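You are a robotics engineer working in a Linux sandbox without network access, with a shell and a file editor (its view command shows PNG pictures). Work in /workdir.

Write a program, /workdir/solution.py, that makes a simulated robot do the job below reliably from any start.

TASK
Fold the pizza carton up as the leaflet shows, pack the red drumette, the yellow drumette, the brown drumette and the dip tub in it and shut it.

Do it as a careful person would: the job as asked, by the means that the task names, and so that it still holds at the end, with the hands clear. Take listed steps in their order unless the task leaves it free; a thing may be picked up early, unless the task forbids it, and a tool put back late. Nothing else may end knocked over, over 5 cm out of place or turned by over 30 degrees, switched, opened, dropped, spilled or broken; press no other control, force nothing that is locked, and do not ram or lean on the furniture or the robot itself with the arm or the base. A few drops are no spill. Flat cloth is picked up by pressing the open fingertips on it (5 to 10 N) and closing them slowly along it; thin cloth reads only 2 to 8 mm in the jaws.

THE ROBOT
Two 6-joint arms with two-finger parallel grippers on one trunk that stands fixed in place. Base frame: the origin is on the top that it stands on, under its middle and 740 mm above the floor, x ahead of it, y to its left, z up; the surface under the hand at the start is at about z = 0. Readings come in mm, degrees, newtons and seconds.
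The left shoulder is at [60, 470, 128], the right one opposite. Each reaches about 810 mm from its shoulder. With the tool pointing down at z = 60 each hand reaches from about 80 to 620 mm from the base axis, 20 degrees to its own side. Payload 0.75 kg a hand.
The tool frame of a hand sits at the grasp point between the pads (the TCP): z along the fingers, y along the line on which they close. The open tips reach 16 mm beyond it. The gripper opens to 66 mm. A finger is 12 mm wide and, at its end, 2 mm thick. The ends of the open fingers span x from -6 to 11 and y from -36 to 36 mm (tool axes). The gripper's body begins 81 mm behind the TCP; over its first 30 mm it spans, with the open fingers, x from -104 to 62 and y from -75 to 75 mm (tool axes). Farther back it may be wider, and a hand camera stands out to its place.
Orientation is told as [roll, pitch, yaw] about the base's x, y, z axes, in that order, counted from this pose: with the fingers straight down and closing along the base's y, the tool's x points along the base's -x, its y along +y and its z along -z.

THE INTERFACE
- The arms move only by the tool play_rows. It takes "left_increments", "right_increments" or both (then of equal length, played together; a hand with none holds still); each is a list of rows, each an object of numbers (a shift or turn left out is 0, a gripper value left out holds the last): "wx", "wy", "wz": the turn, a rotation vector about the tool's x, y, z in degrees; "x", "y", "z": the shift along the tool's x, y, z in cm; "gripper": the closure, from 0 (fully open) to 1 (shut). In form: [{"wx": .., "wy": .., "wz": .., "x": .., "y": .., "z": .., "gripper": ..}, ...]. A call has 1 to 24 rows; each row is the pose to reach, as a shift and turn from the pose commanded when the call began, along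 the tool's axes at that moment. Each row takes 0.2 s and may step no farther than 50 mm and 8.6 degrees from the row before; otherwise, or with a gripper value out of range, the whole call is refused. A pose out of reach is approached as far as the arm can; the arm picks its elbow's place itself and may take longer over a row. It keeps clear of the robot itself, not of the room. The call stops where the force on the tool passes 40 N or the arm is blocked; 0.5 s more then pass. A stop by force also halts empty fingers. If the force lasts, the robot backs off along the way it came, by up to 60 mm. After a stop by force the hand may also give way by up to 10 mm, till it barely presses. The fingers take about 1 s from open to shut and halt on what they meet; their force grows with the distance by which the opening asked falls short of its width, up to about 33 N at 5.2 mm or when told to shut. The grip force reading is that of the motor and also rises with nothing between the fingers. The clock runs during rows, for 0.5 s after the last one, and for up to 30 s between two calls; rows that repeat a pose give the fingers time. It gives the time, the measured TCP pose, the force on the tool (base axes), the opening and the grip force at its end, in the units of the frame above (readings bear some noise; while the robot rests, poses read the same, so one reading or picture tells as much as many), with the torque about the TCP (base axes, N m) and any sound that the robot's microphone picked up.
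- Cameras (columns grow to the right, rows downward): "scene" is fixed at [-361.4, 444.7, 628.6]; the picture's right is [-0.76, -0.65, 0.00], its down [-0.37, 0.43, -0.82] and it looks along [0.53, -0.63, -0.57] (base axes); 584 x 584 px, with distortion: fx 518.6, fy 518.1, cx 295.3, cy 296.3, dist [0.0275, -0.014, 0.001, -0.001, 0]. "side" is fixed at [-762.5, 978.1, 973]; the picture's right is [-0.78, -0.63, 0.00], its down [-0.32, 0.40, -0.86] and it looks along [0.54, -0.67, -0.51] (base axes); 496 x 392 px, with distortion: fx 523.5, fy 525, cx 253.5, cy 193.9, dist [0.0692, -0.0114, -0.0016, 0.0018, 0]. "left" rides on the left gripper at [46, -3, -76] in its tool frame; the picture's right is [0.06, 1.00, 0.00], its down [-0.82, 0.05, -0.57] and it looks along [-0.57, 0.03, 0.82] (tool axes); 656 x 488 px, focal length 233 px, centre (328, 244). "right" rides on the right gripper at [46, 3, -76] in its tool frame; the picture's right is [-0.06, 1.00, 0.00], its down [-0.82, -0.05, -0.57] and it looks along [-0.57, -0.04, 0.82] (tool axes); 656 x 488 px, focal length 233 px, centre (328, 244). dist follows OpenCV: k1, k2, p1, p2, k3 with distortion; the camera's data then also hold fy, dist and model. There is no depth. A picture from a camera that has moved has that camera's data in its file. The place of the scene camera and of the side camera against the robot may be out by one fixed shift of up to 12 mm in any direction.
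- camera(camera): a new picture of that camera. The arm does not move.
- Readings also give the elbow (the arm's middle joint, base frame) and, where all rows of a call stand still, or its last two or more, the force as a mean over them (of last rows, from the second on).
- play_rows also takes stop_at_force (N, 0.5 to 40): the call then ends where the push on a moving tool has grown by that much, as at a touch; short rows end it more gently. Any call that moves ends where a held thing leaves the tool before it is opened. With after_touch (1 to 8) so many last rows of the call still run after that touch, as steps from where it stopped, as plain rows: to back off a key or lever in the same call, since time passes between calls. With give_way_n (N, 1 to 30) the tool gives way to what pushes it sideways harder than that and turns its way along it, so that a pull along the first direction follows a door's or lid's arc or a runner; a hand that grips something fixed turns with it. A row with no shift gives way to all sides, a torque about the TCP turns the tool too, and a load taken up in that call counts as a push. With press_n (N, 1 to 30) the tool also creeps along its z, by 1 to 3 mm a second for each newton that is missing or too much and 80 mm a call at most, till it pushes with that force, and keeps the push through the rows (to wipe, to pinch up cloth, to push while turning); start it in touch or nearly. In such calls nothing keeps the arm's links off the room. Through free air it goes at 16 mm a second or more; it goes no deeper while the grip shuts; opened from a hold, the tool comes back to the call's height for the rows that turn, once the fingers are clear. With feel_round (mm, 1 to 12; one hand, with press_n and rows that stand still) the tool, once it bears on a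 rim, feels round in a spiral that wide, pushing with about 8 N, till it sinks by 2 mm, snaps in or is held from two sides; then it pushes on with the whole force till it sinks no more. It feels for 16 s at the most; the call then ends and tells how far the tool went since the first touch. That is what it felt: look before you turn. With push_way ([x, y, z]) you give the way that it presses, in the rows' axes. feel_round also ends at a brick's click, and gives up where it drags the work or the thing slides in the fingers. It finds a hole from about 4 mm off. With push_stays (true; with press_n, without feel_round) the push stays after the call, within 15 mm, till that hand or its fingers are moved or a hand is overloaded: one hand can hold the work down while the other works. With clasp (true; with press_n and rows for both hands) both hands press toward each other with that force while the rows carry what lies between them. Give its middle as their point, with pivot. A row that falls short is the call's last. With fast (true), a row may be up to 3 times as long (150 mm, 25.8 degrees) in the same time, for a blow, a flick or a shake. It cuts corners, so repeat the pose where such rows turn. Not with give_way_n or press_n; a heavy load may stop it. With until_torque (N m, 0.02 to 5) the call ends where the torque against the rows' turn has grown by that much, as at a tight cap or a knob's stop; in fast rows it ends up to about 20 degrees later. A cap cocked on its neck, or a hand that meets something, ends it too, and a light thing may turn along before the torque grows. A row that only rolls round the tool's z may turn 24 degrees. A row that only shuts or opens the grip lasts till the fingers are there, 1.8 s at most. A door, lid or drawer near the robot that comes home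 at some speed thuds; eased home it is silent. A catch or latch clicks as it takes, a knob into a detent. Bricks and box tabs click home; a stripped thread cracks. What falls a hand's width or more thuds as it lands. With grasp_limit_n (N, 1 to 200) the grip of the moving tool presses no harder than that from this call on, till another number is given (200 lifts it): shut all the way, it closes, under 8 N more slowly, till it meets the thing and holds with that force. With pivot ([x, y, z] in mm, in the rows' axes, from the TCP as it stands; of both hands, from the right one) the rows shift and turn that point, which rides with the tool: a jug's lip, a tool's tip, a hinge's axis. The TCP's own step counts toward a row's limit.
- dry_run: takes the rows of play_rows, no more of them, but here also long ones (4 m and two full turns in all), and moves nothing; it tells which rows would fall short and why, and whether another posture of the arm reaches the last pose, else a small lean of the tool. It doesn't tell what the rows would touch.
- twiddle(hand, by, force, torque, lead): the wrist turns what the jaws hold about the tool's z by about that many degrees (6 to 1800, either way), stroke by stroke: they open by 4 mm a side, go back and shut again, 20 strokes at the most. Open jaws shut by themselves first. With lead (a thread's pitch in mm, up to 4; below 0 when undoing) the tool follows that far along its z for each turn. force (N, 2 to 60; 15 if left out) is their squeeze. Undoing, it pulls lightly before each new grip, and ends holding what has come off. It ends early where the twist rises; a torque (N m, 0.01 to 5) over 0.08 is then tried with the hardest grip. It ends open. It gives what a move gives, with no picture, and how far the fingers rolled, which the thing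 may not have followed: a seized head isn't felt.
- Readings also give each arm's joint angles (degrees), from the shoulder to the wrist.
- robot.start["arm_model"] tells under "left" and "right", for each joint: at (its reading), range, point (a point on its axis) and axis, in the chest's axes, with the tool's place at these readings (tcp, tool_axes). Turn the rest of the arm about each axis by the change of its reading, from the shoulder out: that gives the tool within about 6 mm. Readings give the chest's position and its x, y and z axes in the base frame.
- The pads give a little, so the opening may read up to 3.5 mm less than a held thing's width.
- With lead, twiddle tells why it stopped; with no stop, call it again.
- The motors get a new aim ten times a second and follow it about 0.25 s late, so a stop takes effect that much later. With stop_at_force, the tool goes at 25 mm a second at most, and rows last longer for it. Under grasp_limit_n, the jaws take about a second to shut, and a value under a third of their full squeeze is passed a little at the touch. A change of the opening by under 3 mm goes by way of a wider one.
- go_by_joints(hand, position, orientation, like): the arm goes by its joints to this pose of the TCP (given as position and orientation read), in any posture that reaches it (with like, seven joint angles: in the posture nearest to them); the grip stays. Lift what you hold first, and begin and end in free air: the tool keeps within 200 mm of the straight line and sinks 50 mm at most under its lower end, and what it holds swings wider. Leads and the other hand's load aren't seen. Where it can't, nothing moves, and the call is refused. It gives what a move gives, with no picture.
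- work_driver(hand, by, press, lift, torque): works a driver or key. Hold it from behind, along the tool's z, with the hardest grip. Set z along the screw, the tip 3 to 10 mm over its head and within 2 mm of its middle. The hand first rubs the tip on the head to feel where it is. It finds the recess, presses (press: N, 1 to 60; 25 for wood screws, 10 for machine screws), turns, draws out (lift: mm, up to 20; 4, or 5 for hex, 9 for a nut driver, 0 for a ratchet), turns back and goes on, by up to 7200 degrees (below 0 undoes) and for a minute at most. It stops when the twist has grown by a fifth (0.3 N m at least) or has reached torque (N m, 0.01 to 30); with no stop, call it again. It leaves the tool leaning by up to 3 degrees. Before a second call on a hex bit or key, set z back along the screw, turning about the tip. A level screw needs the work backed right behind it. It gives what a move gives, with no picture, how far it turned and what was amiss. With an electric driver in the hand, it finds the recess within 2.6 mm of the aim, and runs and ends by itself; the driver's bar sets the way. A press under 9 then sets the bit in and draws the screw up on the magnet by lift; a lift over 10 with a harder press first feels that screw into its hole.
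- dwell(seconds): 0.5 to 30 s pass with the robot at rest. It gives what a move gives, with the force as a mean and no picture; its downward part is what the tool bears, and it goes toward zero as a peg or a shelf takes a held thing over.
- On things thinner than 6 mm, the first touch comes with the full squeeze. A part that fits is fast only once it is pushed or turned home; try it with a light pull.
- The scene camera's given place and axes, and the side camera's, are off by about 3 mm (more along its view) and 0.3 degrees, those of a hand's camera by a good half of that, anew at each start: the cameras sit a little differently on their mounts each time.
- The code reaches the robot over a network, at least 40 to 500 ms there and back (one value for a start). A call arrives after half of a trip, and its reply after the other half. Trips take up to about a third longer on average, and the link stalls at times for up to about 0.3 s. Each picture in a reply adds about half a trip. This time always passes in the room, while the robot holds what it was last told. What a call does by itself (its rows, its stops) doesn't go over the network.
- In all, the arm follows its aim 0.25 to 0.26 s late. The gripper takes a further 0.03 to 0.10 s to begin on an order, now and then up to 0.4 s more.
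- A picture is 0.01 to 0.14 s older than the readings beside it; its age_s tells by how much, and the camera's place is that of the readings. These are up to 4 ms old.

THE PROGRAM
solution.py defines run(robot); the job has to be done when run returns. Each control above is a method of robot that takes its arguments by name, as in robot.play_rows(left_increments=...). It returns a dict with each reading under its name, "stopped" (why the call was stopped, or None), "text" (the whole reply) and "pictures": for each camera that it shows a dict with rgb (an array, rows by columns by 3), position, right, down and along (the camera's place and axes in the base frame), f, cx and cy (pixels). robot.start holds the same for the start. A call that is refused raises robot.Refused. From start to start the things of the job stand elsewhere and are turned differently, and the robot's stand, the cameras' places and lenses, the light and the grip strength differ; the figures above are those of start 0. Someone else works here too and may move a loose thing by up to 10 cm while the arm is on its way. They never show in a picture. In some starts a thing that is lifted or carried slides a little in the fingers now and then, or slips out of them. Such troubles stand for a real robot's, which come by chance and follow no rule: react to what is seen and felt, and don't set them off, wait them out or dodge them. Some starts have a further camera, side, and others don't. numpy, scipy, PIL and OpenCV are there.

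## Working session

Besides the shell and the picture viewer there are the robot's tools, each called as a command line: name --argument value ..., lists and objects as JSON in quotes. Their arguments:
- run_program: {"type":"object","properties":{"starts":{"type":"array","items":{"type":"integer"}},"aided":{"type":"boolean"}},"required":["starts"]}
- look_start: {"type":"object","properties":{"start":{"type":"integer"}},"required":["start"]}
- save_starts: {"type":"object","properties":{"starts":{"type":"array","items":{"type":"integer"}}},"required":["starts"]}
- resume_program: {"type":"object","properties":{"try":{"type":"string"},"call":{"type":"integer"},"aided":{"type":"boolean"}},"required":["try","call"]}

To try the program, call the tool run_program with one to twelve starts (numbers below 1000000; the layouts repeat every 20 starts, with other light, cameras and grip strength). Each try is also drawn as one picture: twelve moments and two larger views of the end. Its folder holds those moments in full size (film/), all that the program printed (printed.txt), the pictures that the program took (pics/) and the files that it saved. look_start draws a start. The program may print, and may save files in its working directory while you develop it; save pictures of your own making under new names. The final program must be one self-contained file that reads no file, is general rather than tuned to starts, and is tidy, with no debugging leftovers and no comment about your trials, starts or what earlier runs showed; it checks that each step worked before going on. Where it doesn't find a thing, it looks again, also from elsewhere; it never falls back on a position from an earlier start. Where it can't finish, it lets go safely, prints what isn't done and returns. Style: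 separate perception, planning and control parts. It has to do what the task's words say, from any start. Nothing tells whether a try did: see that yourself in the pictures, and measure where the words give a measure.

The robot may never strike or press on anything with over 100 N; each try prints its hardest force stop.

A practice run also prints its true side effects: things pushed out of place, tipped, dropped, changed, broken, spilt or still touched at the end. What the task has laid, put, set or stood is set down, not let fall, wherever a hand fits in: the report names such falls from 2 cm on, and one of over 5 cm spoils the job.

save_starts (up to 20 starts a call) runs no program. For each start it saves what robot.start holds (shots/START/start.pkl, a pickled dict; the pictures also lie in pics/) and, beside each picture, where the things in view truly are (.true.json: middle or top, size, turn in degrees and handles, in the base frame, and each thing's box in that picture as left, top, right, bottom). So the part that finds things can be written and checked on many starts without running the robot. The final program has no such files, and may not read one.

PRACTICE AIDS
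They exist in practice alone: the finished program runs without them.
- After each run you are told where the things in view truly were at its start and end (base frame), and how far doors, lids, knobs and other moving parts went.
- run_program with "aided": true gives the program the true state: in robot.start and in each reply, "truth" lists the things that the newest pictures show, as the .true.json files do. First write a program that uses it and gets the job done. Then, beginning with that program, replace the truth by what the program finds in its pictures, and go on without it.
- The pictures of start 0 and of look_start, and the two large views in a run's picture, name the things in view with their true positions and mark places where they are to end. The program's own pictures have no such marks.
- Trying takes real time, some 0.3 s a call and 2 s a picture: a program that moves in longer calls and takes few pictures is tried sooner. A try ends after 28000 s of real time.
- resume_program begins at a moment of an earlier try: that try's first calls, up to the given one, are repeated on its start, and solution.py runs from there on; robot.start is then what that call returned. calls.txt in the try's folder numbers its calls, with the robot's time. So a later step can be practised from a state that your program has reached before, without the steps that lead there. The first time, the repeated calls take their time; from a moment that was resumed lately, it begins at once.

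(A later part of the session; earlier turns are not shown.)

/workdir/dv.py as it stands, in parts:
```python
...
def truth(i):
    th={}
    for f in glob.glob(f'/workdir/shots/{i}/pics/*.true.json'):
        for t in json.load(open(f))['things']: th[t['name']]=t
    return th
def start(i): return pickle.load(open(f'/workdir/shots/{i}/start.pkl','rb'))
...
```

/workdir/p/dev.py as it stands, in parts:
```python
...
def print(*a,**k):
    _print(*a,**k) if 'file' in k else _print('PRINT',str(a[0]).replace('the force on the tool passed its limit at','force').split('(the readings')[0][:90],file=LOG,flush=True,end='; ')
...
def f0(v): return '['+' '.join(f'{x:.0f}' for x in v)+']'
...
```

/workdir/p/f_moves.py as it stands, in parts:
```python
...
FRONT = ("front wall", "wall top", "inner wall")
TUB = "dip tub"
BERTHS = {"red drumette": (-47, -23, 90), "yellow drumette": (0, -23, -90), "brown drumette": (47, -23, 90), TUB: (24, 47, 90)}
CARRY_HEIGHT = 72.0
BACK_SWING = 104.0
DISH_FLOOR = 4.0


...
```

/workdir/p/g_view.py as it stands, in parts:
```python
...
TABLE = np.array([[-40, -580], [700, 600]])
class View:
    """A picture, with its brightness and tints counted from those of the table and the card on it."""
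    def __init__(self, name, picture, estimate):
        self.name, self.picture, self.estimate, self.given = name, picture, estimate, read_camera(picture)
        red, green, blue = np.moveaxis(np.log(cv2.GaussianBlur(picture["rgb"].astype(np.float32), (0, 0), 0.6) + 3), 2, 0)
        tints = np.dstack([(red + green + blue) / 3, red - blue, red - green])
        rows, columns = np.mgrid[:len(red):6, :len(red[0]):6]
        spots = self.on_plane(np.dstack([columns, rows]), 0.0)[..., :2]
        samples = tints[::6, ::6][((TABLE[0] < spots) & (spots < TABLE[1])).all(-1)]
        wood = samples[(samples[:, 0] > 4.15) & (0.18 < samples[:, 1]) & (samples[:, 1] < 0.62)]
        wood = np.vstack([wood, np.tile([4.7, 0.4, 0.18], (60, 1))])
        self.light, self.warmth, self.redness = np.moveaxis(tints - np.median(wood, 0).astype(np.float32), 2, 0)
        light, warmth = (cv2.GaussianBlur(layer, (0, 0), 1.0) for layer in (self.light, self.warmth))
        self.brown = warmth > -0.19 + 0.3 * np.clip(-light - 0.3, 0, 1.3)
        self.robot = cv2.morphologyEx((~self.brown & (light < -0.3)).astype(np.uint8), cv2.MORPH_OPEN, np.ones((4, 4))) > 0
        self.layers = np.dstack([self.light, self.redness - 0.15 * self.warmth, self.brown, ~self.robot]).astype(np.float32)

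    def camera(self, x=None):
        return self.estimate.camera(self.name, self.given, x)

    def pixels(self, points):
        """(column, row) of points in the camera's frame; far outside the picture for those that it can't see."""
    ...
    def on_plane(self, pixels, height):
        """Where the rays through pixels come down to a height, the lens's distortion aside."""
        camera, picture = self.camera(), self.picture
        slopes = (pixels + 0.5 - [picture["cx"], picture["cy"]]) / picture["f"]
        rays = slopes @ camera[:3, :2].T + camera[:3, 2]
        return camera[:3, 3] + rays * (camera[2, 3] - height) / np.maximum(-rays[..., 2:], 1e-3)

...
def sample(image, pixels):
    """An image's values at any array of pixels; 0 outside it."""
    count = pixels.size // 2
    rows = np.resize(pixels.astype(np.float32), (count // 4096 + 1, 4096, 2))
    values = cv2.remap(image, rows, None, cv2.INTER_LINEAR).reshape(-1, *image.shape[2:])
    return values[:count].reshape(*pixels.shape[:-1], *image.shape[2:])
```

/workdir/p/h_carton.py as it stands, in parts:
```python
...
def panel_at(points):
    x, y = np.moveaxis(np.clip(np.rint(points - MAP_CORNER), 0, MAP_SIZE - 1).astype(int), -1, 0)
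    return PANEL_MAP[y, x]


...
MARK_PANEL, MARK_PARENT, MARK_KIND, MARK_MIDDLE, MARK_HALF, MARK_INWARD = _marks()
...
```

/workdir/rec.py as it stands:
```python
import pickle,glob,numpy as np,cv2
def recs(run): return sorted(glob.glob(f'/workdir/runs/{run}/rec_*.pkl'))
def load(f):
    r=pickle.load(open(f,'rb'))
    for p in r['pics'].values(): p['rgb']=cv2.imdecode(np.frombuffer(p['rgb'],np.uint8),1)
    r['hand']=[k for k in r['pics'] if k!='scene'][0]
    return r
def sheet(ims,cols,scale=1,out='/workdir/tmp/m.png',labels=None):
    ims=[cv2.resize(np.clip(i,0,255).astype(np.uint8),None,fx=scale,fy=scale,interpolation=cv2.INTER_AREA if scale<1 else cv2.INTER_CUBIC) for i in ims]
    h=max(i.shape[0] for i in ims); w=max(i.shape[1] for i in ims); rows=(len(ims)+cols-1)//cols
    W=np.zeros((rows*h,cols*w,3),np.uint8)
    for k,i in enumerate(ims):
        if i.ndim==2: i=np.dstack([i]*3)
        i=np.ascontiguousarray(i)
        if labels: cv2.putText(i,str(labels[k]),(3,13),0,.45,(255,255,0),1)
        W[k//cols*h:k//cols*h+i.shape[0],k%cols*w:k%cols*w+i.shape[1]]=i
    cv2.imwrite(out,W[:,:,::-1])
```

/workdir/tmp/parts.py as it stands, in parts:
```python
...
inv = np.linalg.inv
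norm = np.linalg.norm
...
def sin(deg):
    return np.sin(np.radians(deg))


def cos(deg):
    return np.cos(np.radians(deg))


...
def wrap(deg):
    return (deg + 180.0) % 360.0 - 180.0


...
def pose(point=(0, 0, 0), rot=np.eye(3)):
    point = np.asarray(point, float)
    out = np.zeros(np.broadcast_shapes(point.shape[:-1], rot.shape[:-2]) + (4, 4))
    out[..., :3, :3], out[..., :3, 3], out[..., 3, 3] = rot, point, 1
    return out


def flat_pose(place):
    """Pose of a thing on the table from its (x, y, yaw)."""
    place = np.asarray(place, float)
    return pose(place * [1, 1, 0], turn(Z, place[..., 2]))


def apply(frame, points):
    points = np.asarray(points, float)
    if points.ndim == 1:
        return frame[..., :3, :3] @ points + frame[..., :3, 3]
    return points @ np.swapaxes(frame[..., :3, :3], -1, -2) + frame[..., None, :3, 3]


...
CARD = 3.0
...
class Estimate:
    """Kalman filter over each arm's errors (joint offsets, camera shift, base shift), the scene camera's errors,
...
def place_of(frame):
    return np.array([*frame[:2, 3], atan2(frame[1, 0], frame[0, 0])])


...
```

View /workdir/tmp/m.png

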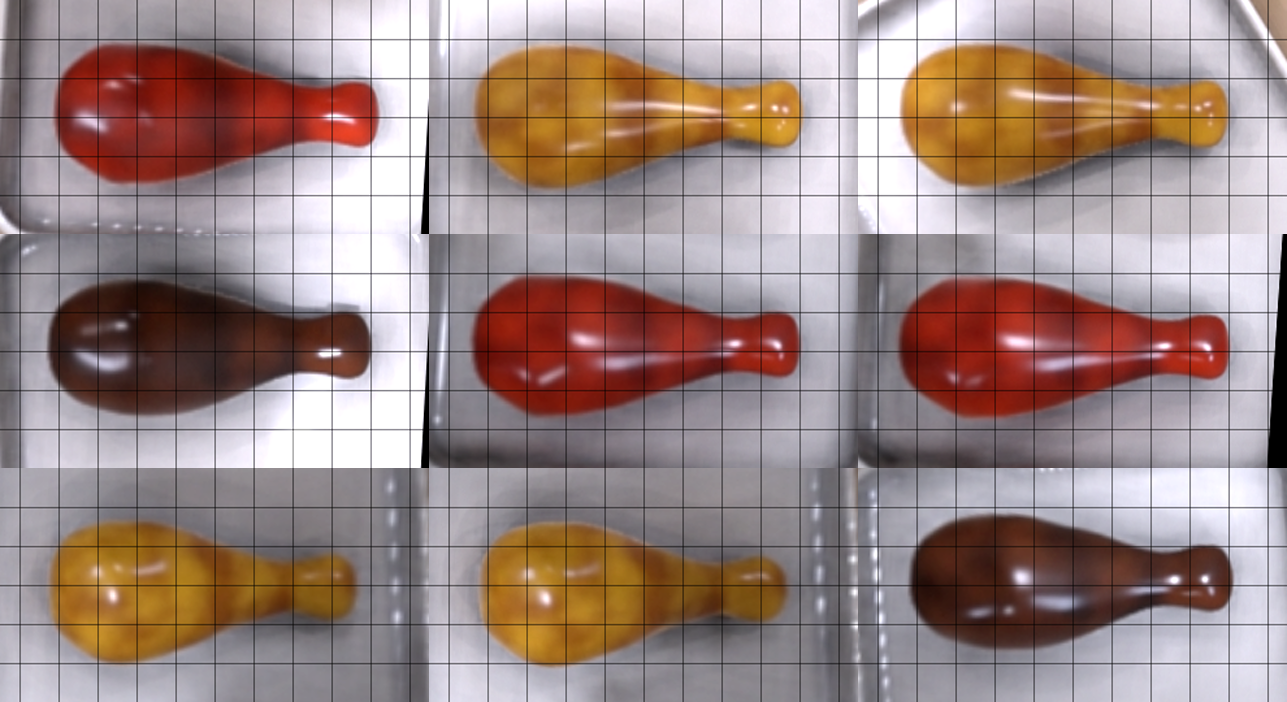

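```bash
cd /workdir && cat > p/i_things.py <<'E'


# ======================================================================================
# Perception: the loose things, from their outlines and colours
# ======================================================================================

TUB = "dip tub"
DRUMETTES = ("red drumette", "yellow drumette", "brown drumette")
DISH_FLOOR = 4.0
LEAFLET_SIZE = (420, 193, 265)
AROUND = np.arange(0, 360, 22.5)


def _club(*sections):
    return np.vstack([np.c_[np.full(len(AROUND), x), radius * cos(AROUND), 14 + 0.77 * radius * sin(AROUND)] for x, radius in sections])


def _disc(radius, *heights):
    return np.vstack([np.c_[radius * cos(AROUND), radius * sin(AROUND), np.full(len(AROUND), z)] for z in heights])


def _corners(xs, ys, z):
    return np.array(list(itertools.product(xs, ys, [z])), float)


# Each thing as convex parts in its own frame, with their colours; a later part covers an earlier one.
SHAPES = {name: [(_club((-41, 3), (-38, 10), (-32, 15.5), (-22, 18), (-10, 16.5), (19, 7.5)), name),
                 (_club((15, 7), (34, 8.2), (40.5, 5.5)), name)] for name in DRUMETTES}
SHAPES[TUB] = [(_disc(26, 28, 33), "blue"), (_disc(20.5, 33), "white")]
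SHAPES["dish"] = [(np.vstack([_disc(14, 11) + corner for corner in _corners((-48.5, 48.5), (-86, 86), 0)]), "dish")]
SHAPES["leaflet"] = [(np.vstack([_corners((-210, 210), (-96, 96), 0), _corners((-210, 210), [RIDGE], 265)]), "leaflet")]


def colour_map(view, colour):
    """1 where a pixel has a colour, -1 where it hasn't, 0 where that can't be told."""
    def above(layer, level, width):
        return np.clip((layer - level) / width, -1, 1)

    light, red, yellow = view.light, view.redness, view.warmth - view.redness
    if colour in ("dish", "leaflet"):
        pale = np.where(view.robot, 0, np.where(view.brown, -1, 1) * (view.brown | view.on_table))
        return pale if colour == "leaflet" else np.max([pale, *(view.colours(name) > 0 for name in DRUMETTES)], 0, where=True) if False else \
            np.where(np.max([view.colours(name) for name in DRUMETTES], 0) > 0, 1, pale)
    match = np.min({
        "red drumette": lambda: [above(red, 0.62, 0.12)],
        "yellow drumette": lambda: [above(yellow, 0.45, 0.1), above(light, -1.3, 0.2)],
        "brown drumette": lambda: [above(red - np.maximum(yellow, 0), 0.13, 0.08), above(-red, -0.72, 0.1), above(-light, 0.45, 0.15),
                                   above(light, -2.2, 0.2)],
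        "blue": lambda: [above(-red, 0.28, 0.06), above(light, -1.4, 0.2)],
        "white": lambda: [above(-view.warmth, 0.25, 0.08), above(light, -0.3, 0.15)],
    }[colour](), 0)
    return np.where(view.robot & (match < 0), 0, match) * (1.5 if colour == "blue" else 1)


def thing_scores(views, name, poses):
    """For each pose of a thing: the sum of the right colours within its outlines, and the most that it could be."""
    sums = np.zeros((2, len(poses)))
    for view in views:
        frames, shrink = inv(view.camera()) @ poses, 3 if name == "leaflet" else 1
        points = [apply(frames, part) for part, _ in SHAPES[name]]
        maps = [view.colours(colour)[shrink // 2::shrink, shrink // 2::shrink] for _, colour in SHAPES[name]]
        outlines = [(view.pixels(np.maximum(part, [-np.inf, -np.inf, 16])) + 0.5) / shrink - 0.5 for part in points]
        every = np.concatenate(outlines, 1)
        lows, highs = (np.clip(corner, 0, maps[0].shape[::-1]).astype(int) for corner in (every.min(1), every.max(1) + 2))
        for i in np.nonzero((highs > lows).all(1) & (points[0][..., 2].max(1) > 40))[0]:
            window = np.s_[lows[i, 1]:highs[i, 1], lows[i, 0]:highs[i, 0]]
            labels = np.zeros(maps[0][window].shape, np.uint8)
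            for label, outline in enumerate(outlines, 1):
                cv2.fillConvexPoly(labels, cv2.convexHull((8 * (outline[i] - lows[i])).astype(np.int32)), label, shift=3)
            for label, colours in enumerate(maps, 1):
                values = colours[window][labels == label]
                sums[:, i] += values.sum(), np.abs(values).sum()
    return sums


def fit_thing(views, name, guesses, level=0.0):
    """Improves the best of the guessed places: (pose, share of its outlines that has the right colour, their area)."""
    def scores(places):
        return thing_scores(views, name, pose(level * Z) @ flat_pose(places))

    ways = np.vstack([np.zeros(3), np.eye(3), -np.eye(3)]) * [1, 1, {TUB: 0, "leaflet": 0.4, "dish": 0.7}.get(name, 2)]
    fits = []
    for place in guesses[np.argsort(-scores(guesses)[0])[:4]]:
        step = 16.0 if name in ("leaflet", "dish") else 6.0
        while step > 0.5:
            best = scores(place + step * ways)[0].argmax()
            place, step = place + step * ways[best], step if best else step / 2
        fits.append(place)
    sums = scores(np.array(fits))
    best = sums[0].argmax()
    return pose(level * Z) @ flat_pose(fits[best]), 0.5 + 0.5 * sums[0, best] / max(sums[1, best], 1), sums[1, best]


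def guessed_places(views, name):
    """Where a thing may be: a large one anywhere on the table, a small one at the patches of its colour."""
    if name in ("leaflet", "dish"):
        return np.array(list(itertools.product(range(100, 700, 50), range(-500, 501, 50), range(0, 360 if name == "leaflet" else 180, 20))), float)
    spots = [np.zeros((0, 3))]
    for view in views:
        patches = cv2.GaussianBlur(np.maximum(view.colours(SHAPES[name][0][1]), 0).astype(np.float32) * view.on_table, (0, 0), 8)
        rows, columns = np.nonzero((patches == ndimage.maximum_filter(patches, 15)) & (patches > 0.02))
        strongest = np.argsort(-patches[rows, columns])[:6]
        spots.append(view.on_plane(np.c_[columns, rows][strongest], 33 if name == TUB else 18))
    if name == TUB:
        return (np.vstack(spots)[:, None] * [1, 1, 0] + np.vstack([np.zeros(3), _disc(20, 0)[::2]])).reshape(-1, 3)
    return (np.vstack(spots)[:, None] * [1, 1, 0] + np.c_[_disc(12, 0)[:, :2], AROUND]).reshape(-1, 3)


def blank_places(view, count):
    """The places at which the flat blank's outline best parts card from wood, which is redder."""
    cell, pad = 8.0, 46
    x, y = (np.arange(low - pad * cell, high + pad * cell, cell) for low, high in TABLE.T)
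    points = np.stack(np.meshgrid(x, y, [CARD], indexing="ij"), -1).reshape(-1, 3)
    brown = view.brown.astype(np.float32)
    smooth = cv2.GaussianBlur(np.dstack([view.layers[..., 1] * brown, brown]), (0, 0), 2.0)
    tint, cover = sample(smooth, view.pixels(apply(inv(view.camera()), points))).reshape(len(x), len(y), 2).transpose(2, 0, 1)
    tint = sliding_window_view(np.where(cover > 0.8, tint, np.nan), (len(x) - 2 * pad, len(y) - 2 * pad))
    outer = panel_at(MARK_MIDDLE[:, :2] - 11 * MARK_INWARD[:, :2]) < 0
    yaws, scores = np.arange(0, 360, 3), []
    for yaw in yaws:
        inside, outside = (np.rint(apply(flat_pose([0, 0, yaw]), (MARK_MIDDLE + far * MARK_INWARD)[outer]) / cell).astype(int).T + pad for far in (10, -10))
        scores.append(np.nansum(np.tanh((tint[outside[0], outside[1]] - tint[inside[0], inside[1]]) / 0.025), 0))
    scores = np.array(scores)
    peaks = np.argwhere(scores == ndimage.maximum_filter(scores, 7, mode="wrap"))
    turns, rows, columns = peaks[np.argsort(-scores[tuple(peaks.T)])[:count]].T
    return np.c_[x[rows + pad], y[columns + pad], yaws[turns]]
E
python3 - <<'E'
s=open('p/i_things.py').read()
s=s.replace('''        return pale if colour == "leaflet" else np.max([pale, *(view.colours(name) > 0 for name in DRUMETTES)], 0, where=True) if False else \\
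            np.where(np.max([view.colours(name) for name in DRUMETTES], 0) > 0, 1, pale)''','''        return pale if colour == "leaflet" else np.where(np.max([view.colours(name) for name in DRUMETTES], 0) > 0, 1, pale)''').replace("[RIDGE]","[96]")
open('p/i_things.py','w').write(s)
s=open('p/g_view.py').read()
s=s.replace('''        rows, columns = np.mgrid[:len(red):6, :len(red[0]):6]
        spots = self.on_plane(np.dstack([columns, rows]), 0.0)[..., :2]
        samples = tints[::6, ::6][((TABLE[0] < spots) & (spots < TABLE[1])).all(-1)]
''','''        spots = self.on_plane(np.dstack(np.indices(red.shape)[::-1]), 0.0)[..., :2]
        self.on_table = ((TABLE[0] < spots) & (spots < TABLE[1])).all(-1)
        samples = tints[self.on_table][::31]
''').replace('''
    def camera(self, x=None)''','''        self.colours = functools.cache(lambda colour: colour_map(self, colour).astype(np.float32))

    def camera(self, x=None)''')
open('p/g_view.py','w').write(s)
s=open('p/f_moves.py').read()
s=s.replace('TUB = "dip tub"\n','').replace('DISH_FLOOR = 4.0\n','')
open('p/f_moves.py','w').write(s)
E
# perception comes before planning
mv p/g_view.py p/c1_view.py 2>/dev/null; mv p/c1_view.py p/c_t_view.py; mv p/h_carton.py p/c_u_carton.py; mv p/i_things.py p/c_v_things.py; ls p
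cat > t7.py <<'E'
from rec import *; from off import *
import dv,time,sys
from multiprocessing import Pool
def one(i):
    s=dv.start(i); th=dv.truth(i); e=Estimate(s); vs={c:View(c,p,e) for c,p in s['pictures'].items()}; o=f'{i:2}'; t0=time.time()
    t=th['pizza carton']; T=np.array([*t['centre'][:2],t['yaw']]); P=blank_places(vs['scene'],12); d=P-T; d[:,2]=wrap(d[:,2]); k=np.nonzero((norm(d[:,:2],axis=1)<30)&(np.abs(d[:,2])<7))[0]
    o+=f' blank#{k[:1]}{f0(d[k[0]]) if len(k) else ""} {time.time()-t0:.1f}s'
    V=[v for c,v in vs.items() if c!='side' or SIDE]
    for n in ('leaflet','dish',TUB,*DRUMETTES):
        t0=time.time(); t=th.get('oblong dish' if n=='dish' else n); g=guessed_places(V,n)
        if not len(g): o+=f' {n[:3]} none'; continue
        F,sh,ar=fit_thing(V,n,g,4 if n in DRUMETTES else 0)
        if not t: o+=f' {n[:3]} at{f0(place_of(F))}'; continue
        d=place_of(F)-[*t['centre'][:2],t['yaw']]; d[2]=wrap(2*d[2])/2 if n=='dish' else 0 if n==TUB else wrap(d[2]); o+=f" {n[:3]}{f0(d)}{sh:.2f}"+(f' {time.time()-t0:.0f}s' if n=='leaflet' else '')
    return o
if __name__=='__main__':
    SIDE=int(sys.argv[1])
    with Pool(2) as p: print('\n'.join(p.map(one,range(20),1)))
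E
export OMP_NUM_THREADS=1; time python3 t7.py 0
```

```text
a_geo.py
b_model.py
c_state.py
c_t_view.py
c_u_carton.py
c_v_things.py
d_room.py
dev.py
e_plan.py
f_moves.py
m_arms.py
n_skills.py
o_job.py
 0 blank#[0][0 -10 -1] 0.6s lea[4 -11 0]0.72 1s dis[7 13 -0]0.91 dip[6 20 0]0.61 red[8 15 0]0.73 yel[6 16 1]0.65 bro[6 15 2]0.75
 1 blank#[0][0 -23 0] 0.6s lea[47 -9 -161]0.81 1s dis[-8 -5 6]0.87 dip[-0 -12 0]0.91 red[-15 -3 -4]0.65 yel[2 -0 -19]0.54 bro[3 -10 -8]0.58
 2 blank#[0][18 -13 0] 0.6s lea[-6 -1 -1]0.71 1s dis[-7 10 4]0.87 dip[-6 4 0]0.79 red[-11 9 1]0.65 yel[-3 3 0]0.51 bro[-5 6 3]0.68
 3 blank#[0][-15 -5 1] 0.6s lea[-12 -10 -4]0.69 1s dis[5 3 -5]0.90 dip[-14 -3 0]0.65 red[-17 -5 1]0.70 yel[7 5 -4]0.58 bro[8 -8 -2]0.49
 4 blank#[0][12 -2 -1] 0.7s lea[4 -5 -1]0.74 1s dis[378 -406 35]0.87 dip[-4 13 0]0.80 red[7 1 -0]0.84 yel[9 -0 -2]0.80 bro[8 -0 1]0.83
 5 blank#[0][1 -5 2] 0.6s lea[-2 3 -178]0.75 1s dis[-1 9 1]0.93 dip[-8 14 0]0.76 red[-3 10 0]0.78 yel[-5 12 -5]0.78 bro[0 8 1]0.77
 6 blank#[0][-1 6 1] 0.6s lea[15 7 2]0.76 1s dis[-3 4 1]0.95 dip[-0 7 0]0.84 red[-4 5 7]0.72 yel[-7 3 -10]0.67 bro[-2 5 0]0.57
 7 blank#[4][-6 3 1] 0.7s lea[-6 2 -2]0.72 1s dis[2 12 -3]0.88 dip[-7 10 0]0.77 red[-7 0 0]0.50 yel[3 11 -0]0.47 bro[1 7 -2]0.62
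 8 blank#[0][15 -14 3] 0.6s lea[-1 4 1]0.78 1s dis[5 -8 0]0.80 dip[-331 -39 0]1.00 red[6 -10 2]0.82 yel[-13 -8 -5]0.41 bro[-24 -20 -164]0.58
 9 blank#[0][-5 -18 0] 0.6s lea[66 -45 -166]0.77 1s dis[5 -11 4]0.88 dip[0 -28 0]0.81 red[12 -11 3]0.78 yel[-2 -41 -130]0.41 bro[-5 -15 19]0.55
10 blank#[0][8 4 0] 0.6s lea[16 -25 -172]0.78 1s dis[-3 -6 7]0.85 dip[-1 -13 0]0.61 red[-14 2 30]0.51 yel[23 6 -135]0.43 bro[-10 -9 4]0.59
11 blank#[0][5 0 0] 0.7s lea[6 -14 2]0.75 1s dis[-1 -11 -2]0.92 dip[-7 -9 0]0.67 red[-1 -10 -2]0.74 yel[-4 -7 -8]0.72 bro[1 -16 -2]0.66
12 blank#[0][-5 -2 -1] 0.6s lea[7 -6 2]0.77 1s dis[5 -19 3]0.87 dip[-289 348 0]0.82 red[2 -23 0]0.67 yel[5 -18 13]0.41 bro[8 -20 1]0.41
13 blank#[0][-5 10 0] 0.6s lea[8 7 9]0.82 1s dis[-14 -15 3]0.86 dip[-1 7 0]0.91 red[-16 -13 9]0.55 yel[-13 -12 1]0.55 bro[-12 -12 7]0.67
14 blank#[0][15 -25 1] 0.6s lea[3 5 -180]0.75 1s dis at[292 17 -178] dip[-3 2 0]0.79 red[14 -16 0]0.66 yel[1 27 -51]0.09 bro[-9 -2 -15]0.81
15 blank#[0][0 6 1] 0.6s lea[2 2 0]0.72 1s dis[-5 -2 -1]0.84 dip[10 -16 0]0.64 red[9 12 -166]0.53 yel[-20 -10 80]0.51 bro[-3 10 -7]0.85
16 blank#[0][-2 11 -1] 0.7s lea[6 7 -180]0.68 1s dis[453 -182 72]0.84 dip[-8 11 0]0.88 red[-2 8 1]0.81 yel[-2 10 -4]0.73 bro[-2 10 2]0.81
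17 blank#[0][2 -5 0] 0.7s lea[59 -50 -13]0.77 1s dis[5 7 -2]0.87 dip[-5 10 0]0.72 red[8 4 -5]0.71 yel[7 5 0]0.63 bro[2 6 0]0.56
18 blank#[0][9 6 -1] 0.6s lea[-2 13 -3]0.76 1s dis[34 -458 -70]0.90 dip[-3 -5 0]0.47 red[12 12 -4]0.50 yel[6 -3 1]0.63 bro[8 -6 -0]0.74
19 blank#[0][-14 -1 1] 0.6s lea[7 8 -177]0.74 1s dis[293 -289 -33]0.82 dip[-16 -1 0]0.52 red[-14 -1 6]0.81 yel[-12 2 -9]0.71 bro[-13 1 6]0.77
real	0m37.918s
user	1m11.305s
sys	0m1.616s
```

```bash
cd /workdir; ls; wc p/*.py; cat p/a_geo.py p/b_model.py
```

```text
__pycache__
calib.py
coll.py
dv.py
exp
fitev.py
last.sh
mk.sh
mk2.sh
mont.py
off.py
ov.py
p
p_old1
pics
prof.py
rec.py
resid.py
runs
shots
show.py
sim.py
solution.py
src
start0
t1.py
t7.py
tmp
track.py
    94    327   2584 p/a_geo.py
   180   1261   9226 p/b_model.py
    87    410   3704 p/c_state.py
    59    431   3477 p/c_t_view.py
   232   1719  13216 p/c_u_carton.py
   125    865   7229 p/c_v_things.py
   150    893   7260 p/d_room.py
    67    337   4805 p/dev.py
   228   1334  12101 p/e_plan.py
   352   2783  20016 p/f_moves.py
   170    889   8152 p/m_arms.py
   381   1918  19856 p/n_skills.py
   115    493   5483 p/o_job.py
  2240  13660 117109 total
"""Folds the pizza carton, packs the three drumettes and the dip tub in it and shuts it.

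Parts: geometry, models (arm and carton), perception, planning, control, skills, the job.
Lengths are in mm, angles in degrees, forces in N; poses are 4x4 matrices.
"""
import functools
import itertools
import math
import re
from typing import Callable, NamedTuple

import cv2
import numpy as np
from numpy.lib.stride_tricks import sliding_window_view
from scipy import ndimage, sparse
from scipy.sparse import csgraph
from scipy.spatial import cKDTree
from scipy.spatial.distance import cdist
from scipy.spatial.transform import Rotation

# ======================================================================================
# Geometry
# ======================================================================================

inv = np.linalg.inv
norm = np.linalg.norm
X, Y, Z = np.eye(3)


def sin(deg):
    return np.sin(np.radians(deg))


def cos(deg):
    return np.cos(np.radians(deg))


def atan2(y, x):
    return np.degrees(np.arctan2(y, x))


def wrap(deg):
    return (deg + 180.0) % 360.0 - 180.0


def turn(axis, deg):
    """Rotation matrix about an axis; an array of angles gives an array of matrices."""
    k = np.asarray(axis, float) / norm(axis)
    cross = np.array([[0, -k[2], k[1]], [k[2], 0, -k[0]], [-k[1], k[0], 0]])
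    deg = np.asarray(deg, float)[..., None, None]
    return np.eye(3) + sin(deg) * cross + (1 - cos(deg)) * cross @ cross


def rotvec(rot):
    return Rotation.from_matrix(rot).as_rotvec(degrees=True)


def from_rotvec(vec):
    return Rotation.from_rotvec(vec, degrees=True).as_matrix()


def pose(point=(0, 0, 0), rot=np.eye(3)):
    point = np.asarray(point, float)
    out = np.zeros(np.broadcast_shapes(point.shape[:-1], rot.shape[:-2]) + (4, 4))
    out[..., :3, :3], out[..., :3, 3], out[..., 3, 3] = rot, point, 1
    return out


def flat_pose(place):
    """Pose of a thing on the table from its (x, y, yaw)."""
    place = np.asarray(place, float)
    return pose(place * [1, 1, 0], turn(Z, place[..., 2]))


def apply(frame, points):
    points = np.asarray(points, float)
    if points.ndim == 1:
        return frame[..., :3, :3] @ points + frame[..., :3, 3]
    return points @ np.swapaxes(frame[..., :3, :3], -1, -2) + frame[..., None, :3, 3]


def shifted(frame, shift):
    return pose(shift) @ frame


def blend(a, b, share):
    rot = a[:3, :3] @ from_rotvec(rotvec(a[:3, :3].T @ b[:3, :3]) * share)
    return pose(a[:3, 3] + (b[:3, 3] - a[:3, 3]) * share, rot)


class Trouble(Exception):
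    """A step did not work out."""


# ======================================================================================
# Models: the arms
# ======================================================================================

HANDS = ("left", "right")
OTHER = {"left": "right", "right": "left"}
MIRROR = {"left": -1.0, "right": 1.0}
SHOULDER = {"left": np.array([60, 470, 127.9]), "right": np.array([60, -470, 127.9])}
UPPER_ARM, FOREARM, HAND_LENGTH, ELBOW_KINK = 305.9, 300.0, 199.7, 11.31
JOINT_RANGE = np.array([[-175, 175], [-104, 70], [2, 178], [-175, 175], [8, 126], [-175, 175.0]])
WRIST_TO_TOOL = turn(Y, 90)
TOOL_DOWN = np.diag([-1.0, 1.0, -1.0])
FULL_OPENING = 66.0
FINGERTIP = np.array([3.0, 0.0, 15.5])

# Balls (x, y, z, radius in the tool frame) that cover the gripper, the open fingers first.
FINGER_BALLS = 4
GRIPPER_BALLS = np.array([
    [3, -34, 8, 8], [3, 34, 8, 8], [0, -40, -32, 22], [0, 40, -32, 22],
    [-20, -64, -86, 14], [-20, 64, -86, 14], [16, -64, -86, 14], [16, 64, -86, 14],
    [0, -36, -75, 28], [0, 36, -75, 28], [52, 0, -82, 14], [-82, 0, -120, 34], [-8, 0, -120, 40],
    [0, 0, -160, 38], [0, 0, -200, 38]], float)


def arm_chain(hand, q):
    """Tool pose, and a point on and the direction of each joint's axis."""
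    side, shoulder = MIRROR[hand], SHOULDER[hand]
    waist = turn(Z, side * q[0])
    elbow = shoulder + waist @ turn(Y, q[1] + ELBOW_KINK) @ (UPPER_ARM * Z)
    fore = waist @ turn(Y, q[1] + q[2] - 90)
    wrist = elbow + fore @ (FOREARM * X)
    rolled = fore @ turn(X, side * q[3])
    pitched = rolled @ turn(Y, q[4])
    end = pitched @ turn(X, side * q[5])
    tool = pose(wrist + end @ (HAND_LENGTH * X), end @ WRIST_TO_TOOL)
    points = np.array([shoulder, shoulder, elbow, wrist, wrist, wrist])
    axes = np.array([side * Z, waist[:, 1], waist[:, 1], side * fore[:, 0], rolled[:, 1], side * pitched[:, 0]])
    return tool, points, axes


def tool_pose(hand, q):
    return arm_chain(hand, q)[0]


def joints_for(hand, tool):
    """Joint angles (elbow up) for any array of tool poses; NaN where out of reach."""
    side = MIRROR[hand]
    end = tool[..., :3, :3] @ WRIST_TO_TOOL.T
    wrist = tool[..., :3, 3] - end[..., 0] * HAND_LENGTH - SHOULDER[hand]
    waist = atan2(wrist[..., 1], wrist[..., 0])
    out, height, span = np.hypot(wrist[..., 0], wrist[..., 1]), wrist[..., 2], norm(wrist, axis=-1)
    bend = (UPPER_ARM ** 2 + span ** 2 - FOREARM ** 2) / (2 * UPPER_ARM * span)
    upper = atan2(out, height) - np.degrees(np.arccos(np.where(np.abs(bend) < 0.995, bend, np.nan)))
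    slope = atan2(UPPER_ARM * cos(upper) - height, out - UPPER_ARM * sin(upper))
    m = np.swapaxes(turn(Z, waist) @ turn(Y, slope), -1, -2) @ end
    return np.stack([side * waist, upper - ELBOW_KINK, slope + 90 - upper + ELBOW_KINK,
                     side * atan2(m[..., 1, 0], -m[..., 2, 0]), np.degrees(np.arccos(np.clip(m[..., 0, 0], -1, 1))),
                     side * atan2(m[..., 0, 1], m[..., 0, 2])], -1)


def joint_margin(q):
    """Degrees left to the nearest joint limit."""
    return np.nan_to_num(np.minimum(q - JOINT_RANGE[:, 0], JOINT_RANGE[:, 1] - q).min(-1), nan=-99.0)


def arm_balls(hand, tool, q):
    """Middles and radii of balls that cover the gripper, the forearm and the elbow."""
    heading, upper = MIRROR[hand] * q[..., 0], q[..., 1] + ELBOW_KINK
    elbow = SHOULDER[hand] + UPPER_ARM * np.stack([cos(heading) * sin(upper), sin(heading) * sin(upper), cos(upper)], -1)
    gripper = apply(tool, GRIPPER_BALLS[:, :3])
    wrist = gripper[..., -1:, :]
    forearm = wrist + (elbow[..., None, :] - wrist) * np.array([0.2, 0.4, 0.6, 0.8, 1.0])[:, None]
    return np.concatenate([gripper, forearm], -2), np.r_[GRIPPER_BALLS[:, 3], np.full(5, 36.0)]


def joint_lag(hand, q, way):
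    """How far the soft joints rest behind their aim: sag, and friction against their last way."""
    tool, points, axes = arm_chain(hand, q)
    masses = ((points[2], 0.5, 2), (points[3], 0.5, 3), ((points[3] + tool[:3, 3]) / 2, 1.0, 6))
    load = np.array([sum(mass * np.cross(at - points[j], -Z) @ axes[j] for at, mass, joints in masses if j < joints)
                     for j in range(6)]) / 600
    friction = np.array([0.17, 0.37, 0.18, 0.13, 0.24, 0.23]) + np.array([0, 0.54, 0.34, 0, 0, 0]) * np.abs(load)
    return np.array([0, -1, -0.5, -2.5, -0.7, 0]) * load + way * friction


def joint_spring(hand, q, force, at):
    """How far the joints' aim has to lead for the tool's point `at` to exert a force."""
    tool, points, axes = arm_chain(hand, q)
    torque = (np.cross((apply(tool, at) - points) / 1000, force) * axes).sum(1)
    return np.array([0.44, 0.21, 0.22, 0.55, 0.25, 2.2]) * torque


def pointing(yaw, lean=0.0, towards=0.0):
    """Tool pointing down and turned by yaw, with its body leaning to the heading `towards`."""
    return turn(Z, towards) @ turn(Y, lean) @ turn(Z, yaw - towards) @ TOOL_DOWN


def with_tip_at(point, rot, sideways=0.0):
    """Tool pose that puts the fingertips' middle (or a point beside it, along y) at a point."""
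    return pose(np.asarray(point, float) - rot @ (FINGERTIP + sideways * Y), rot)


# ======================================================================================
# Models: the carton
# ======================================================================================
# Its frame lies on the table under the middle of the bottom, y towards the lid. A panel is
# given by its parent, a point on its crease, the way it points when flat, and its outline.

CARD = 3.0


def _band(half_width, y0, y1):
    return [(-half_width, y0), (half_width, y0), (half_width, y1), (-half_width, y1)]


def _twist(crease):
    """Generator of the turn about a crease."""
    hinge = shifted(flat_pose(crease), CARD / 2 * Z)
    return hinge @ np.array([[0, 0, -1, 0], [0, 0, 0, 0], [1, 0, 0, 0], [0, 0, 0, 0]]) @ inv(hinge)


def _panels():
    tabs = [(middle + x, y) for middle in (-49.5, 49.5) for x, y in ((-18, -186.8), (-17, -189.5), (17, -189.5), (18, -186.8))]
    panels = {
        "bottom": (None, (0, 0), 0, _band(91.5, -86.5, 86.5)),
        "front wall": ("bottom", (0, -86.5), -90, _band(92.5, -134.5, -86.5)),
        "wall top": ("front wall", (0, -134.5), -90, _band(88, -141.2, -134.5)),
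        "inner wall": ("wall top", (0, -141.2), -90, [(88.3, -141.2), (-88.3, -141.2), (-86, -186.8), *tabs, (86, -186.8)]),
        "back wall": ("bottom", (0, 86.5), 90, _band(91.2, 86.5, 134.5)),
        "lid": ("back wall", (0, 134.5), 90, _band(86.5, 134.5, 298.3)),
        "flap": ("lid", (0, 298.3), 90, [(-82, 298.3), (82, 298.3), (70.3, 337.3), (-70.3, 337.3)]),
    }
    for name, sign in (("right", 1), ("left", -1)):
        for part, parent, crease, heading, outline in (
                ("side", "bottom", (91.5, 0), 0, [(91.5, -83.2), (139.5, -83.2), (139.5, 83.2), (91.5, 83.2)]),
                ("front ear", f"{name} side", (116, -83.2), -90,
                 [(94.8, -83.2), (137.7, -83.2), (137.7, -121), (128, -143.2), (94.8, -143.2)]),
                ("back ear", f"{name} side", (116, 83.2), 90,
                 [(94.8, 83.2), (137.7, 83.2), (137.7, 119), (127.5, 139), (94.8, 139)]),
                ("wing", "lid", (86.5, 232), 0, [(86.5, 141), (99, 145.5), (113, 161), (125.6, 185), (125.6, 276.5), (86.5, 292)])):
            panels[f"{name} {part}"] = (parent, (sign * crease[0], crease[1]), heading if heading or sign > 0 else 180,
                                        [(sign * x, y) for x, y in outline])
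    return {name: dict(parent=parent, crease=flat_pose([*crease, heading]), twist=_twist([*crease, heading]),
                       outline=np.array(outline, float)) for name, (parent, crease, heading, outline) in panels.items()}


PANELS = _panels()
PANEL_WIDTH = {"left side": 48.0, "right side": 48.0, "left wing": 39.0, "right wing": 39.0, "flap": 39.0}


def panel_frames(angles):
    """For each panel, the pose that takes its points from the flat blank to the folded one."""
    frames = {}
    for name, panel in PANELS.items():
        angle, twist = math.radians(angles.get(name, 0.0)), panel["twist"]
        frames[name] = frames.get(panel["parent"], np.eye(4))
        if angle:
            frames[name] = frames[name] + frames[name] @ (math.sin(angle) * twist + (1 - math.cos(angle)) * twist @ twist)
    return frames


def carton_points(*shapes):
    """Points spread over the carton, in its frame, as it is folded in any of these shapes."""
    points = []
    for frames in map(panel_frames, shapes):
        for name, panel in PANELS.items():
            corners = np.c_[panel["outline"], np.full(len(panel["outline"]), CARD / 2)]
            rim = np.vstack([np.linspace(a, b, int(np.ceil(norm(a - b) / 24)), endpoint=False)
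                             for a, b in zip(corners, np.roll(corners, 1, 0))])
            shares = (1.0, 0.7, 0.35) if name == "lid" else (1.0,)
            points += [apply(frames[name], rim * share + corners.mean(0) * (1 - share)) for share in shares]
    points = np.vstack(points)
    return points[np.unique(np.round(points / 9), axis=0, return_index=True)[1]]


def springs_back_to(folded):
    """The angle that a crease keeps after it was folded this far."""
    return max(0.0, 0.62 * (folded - 12.0))
```

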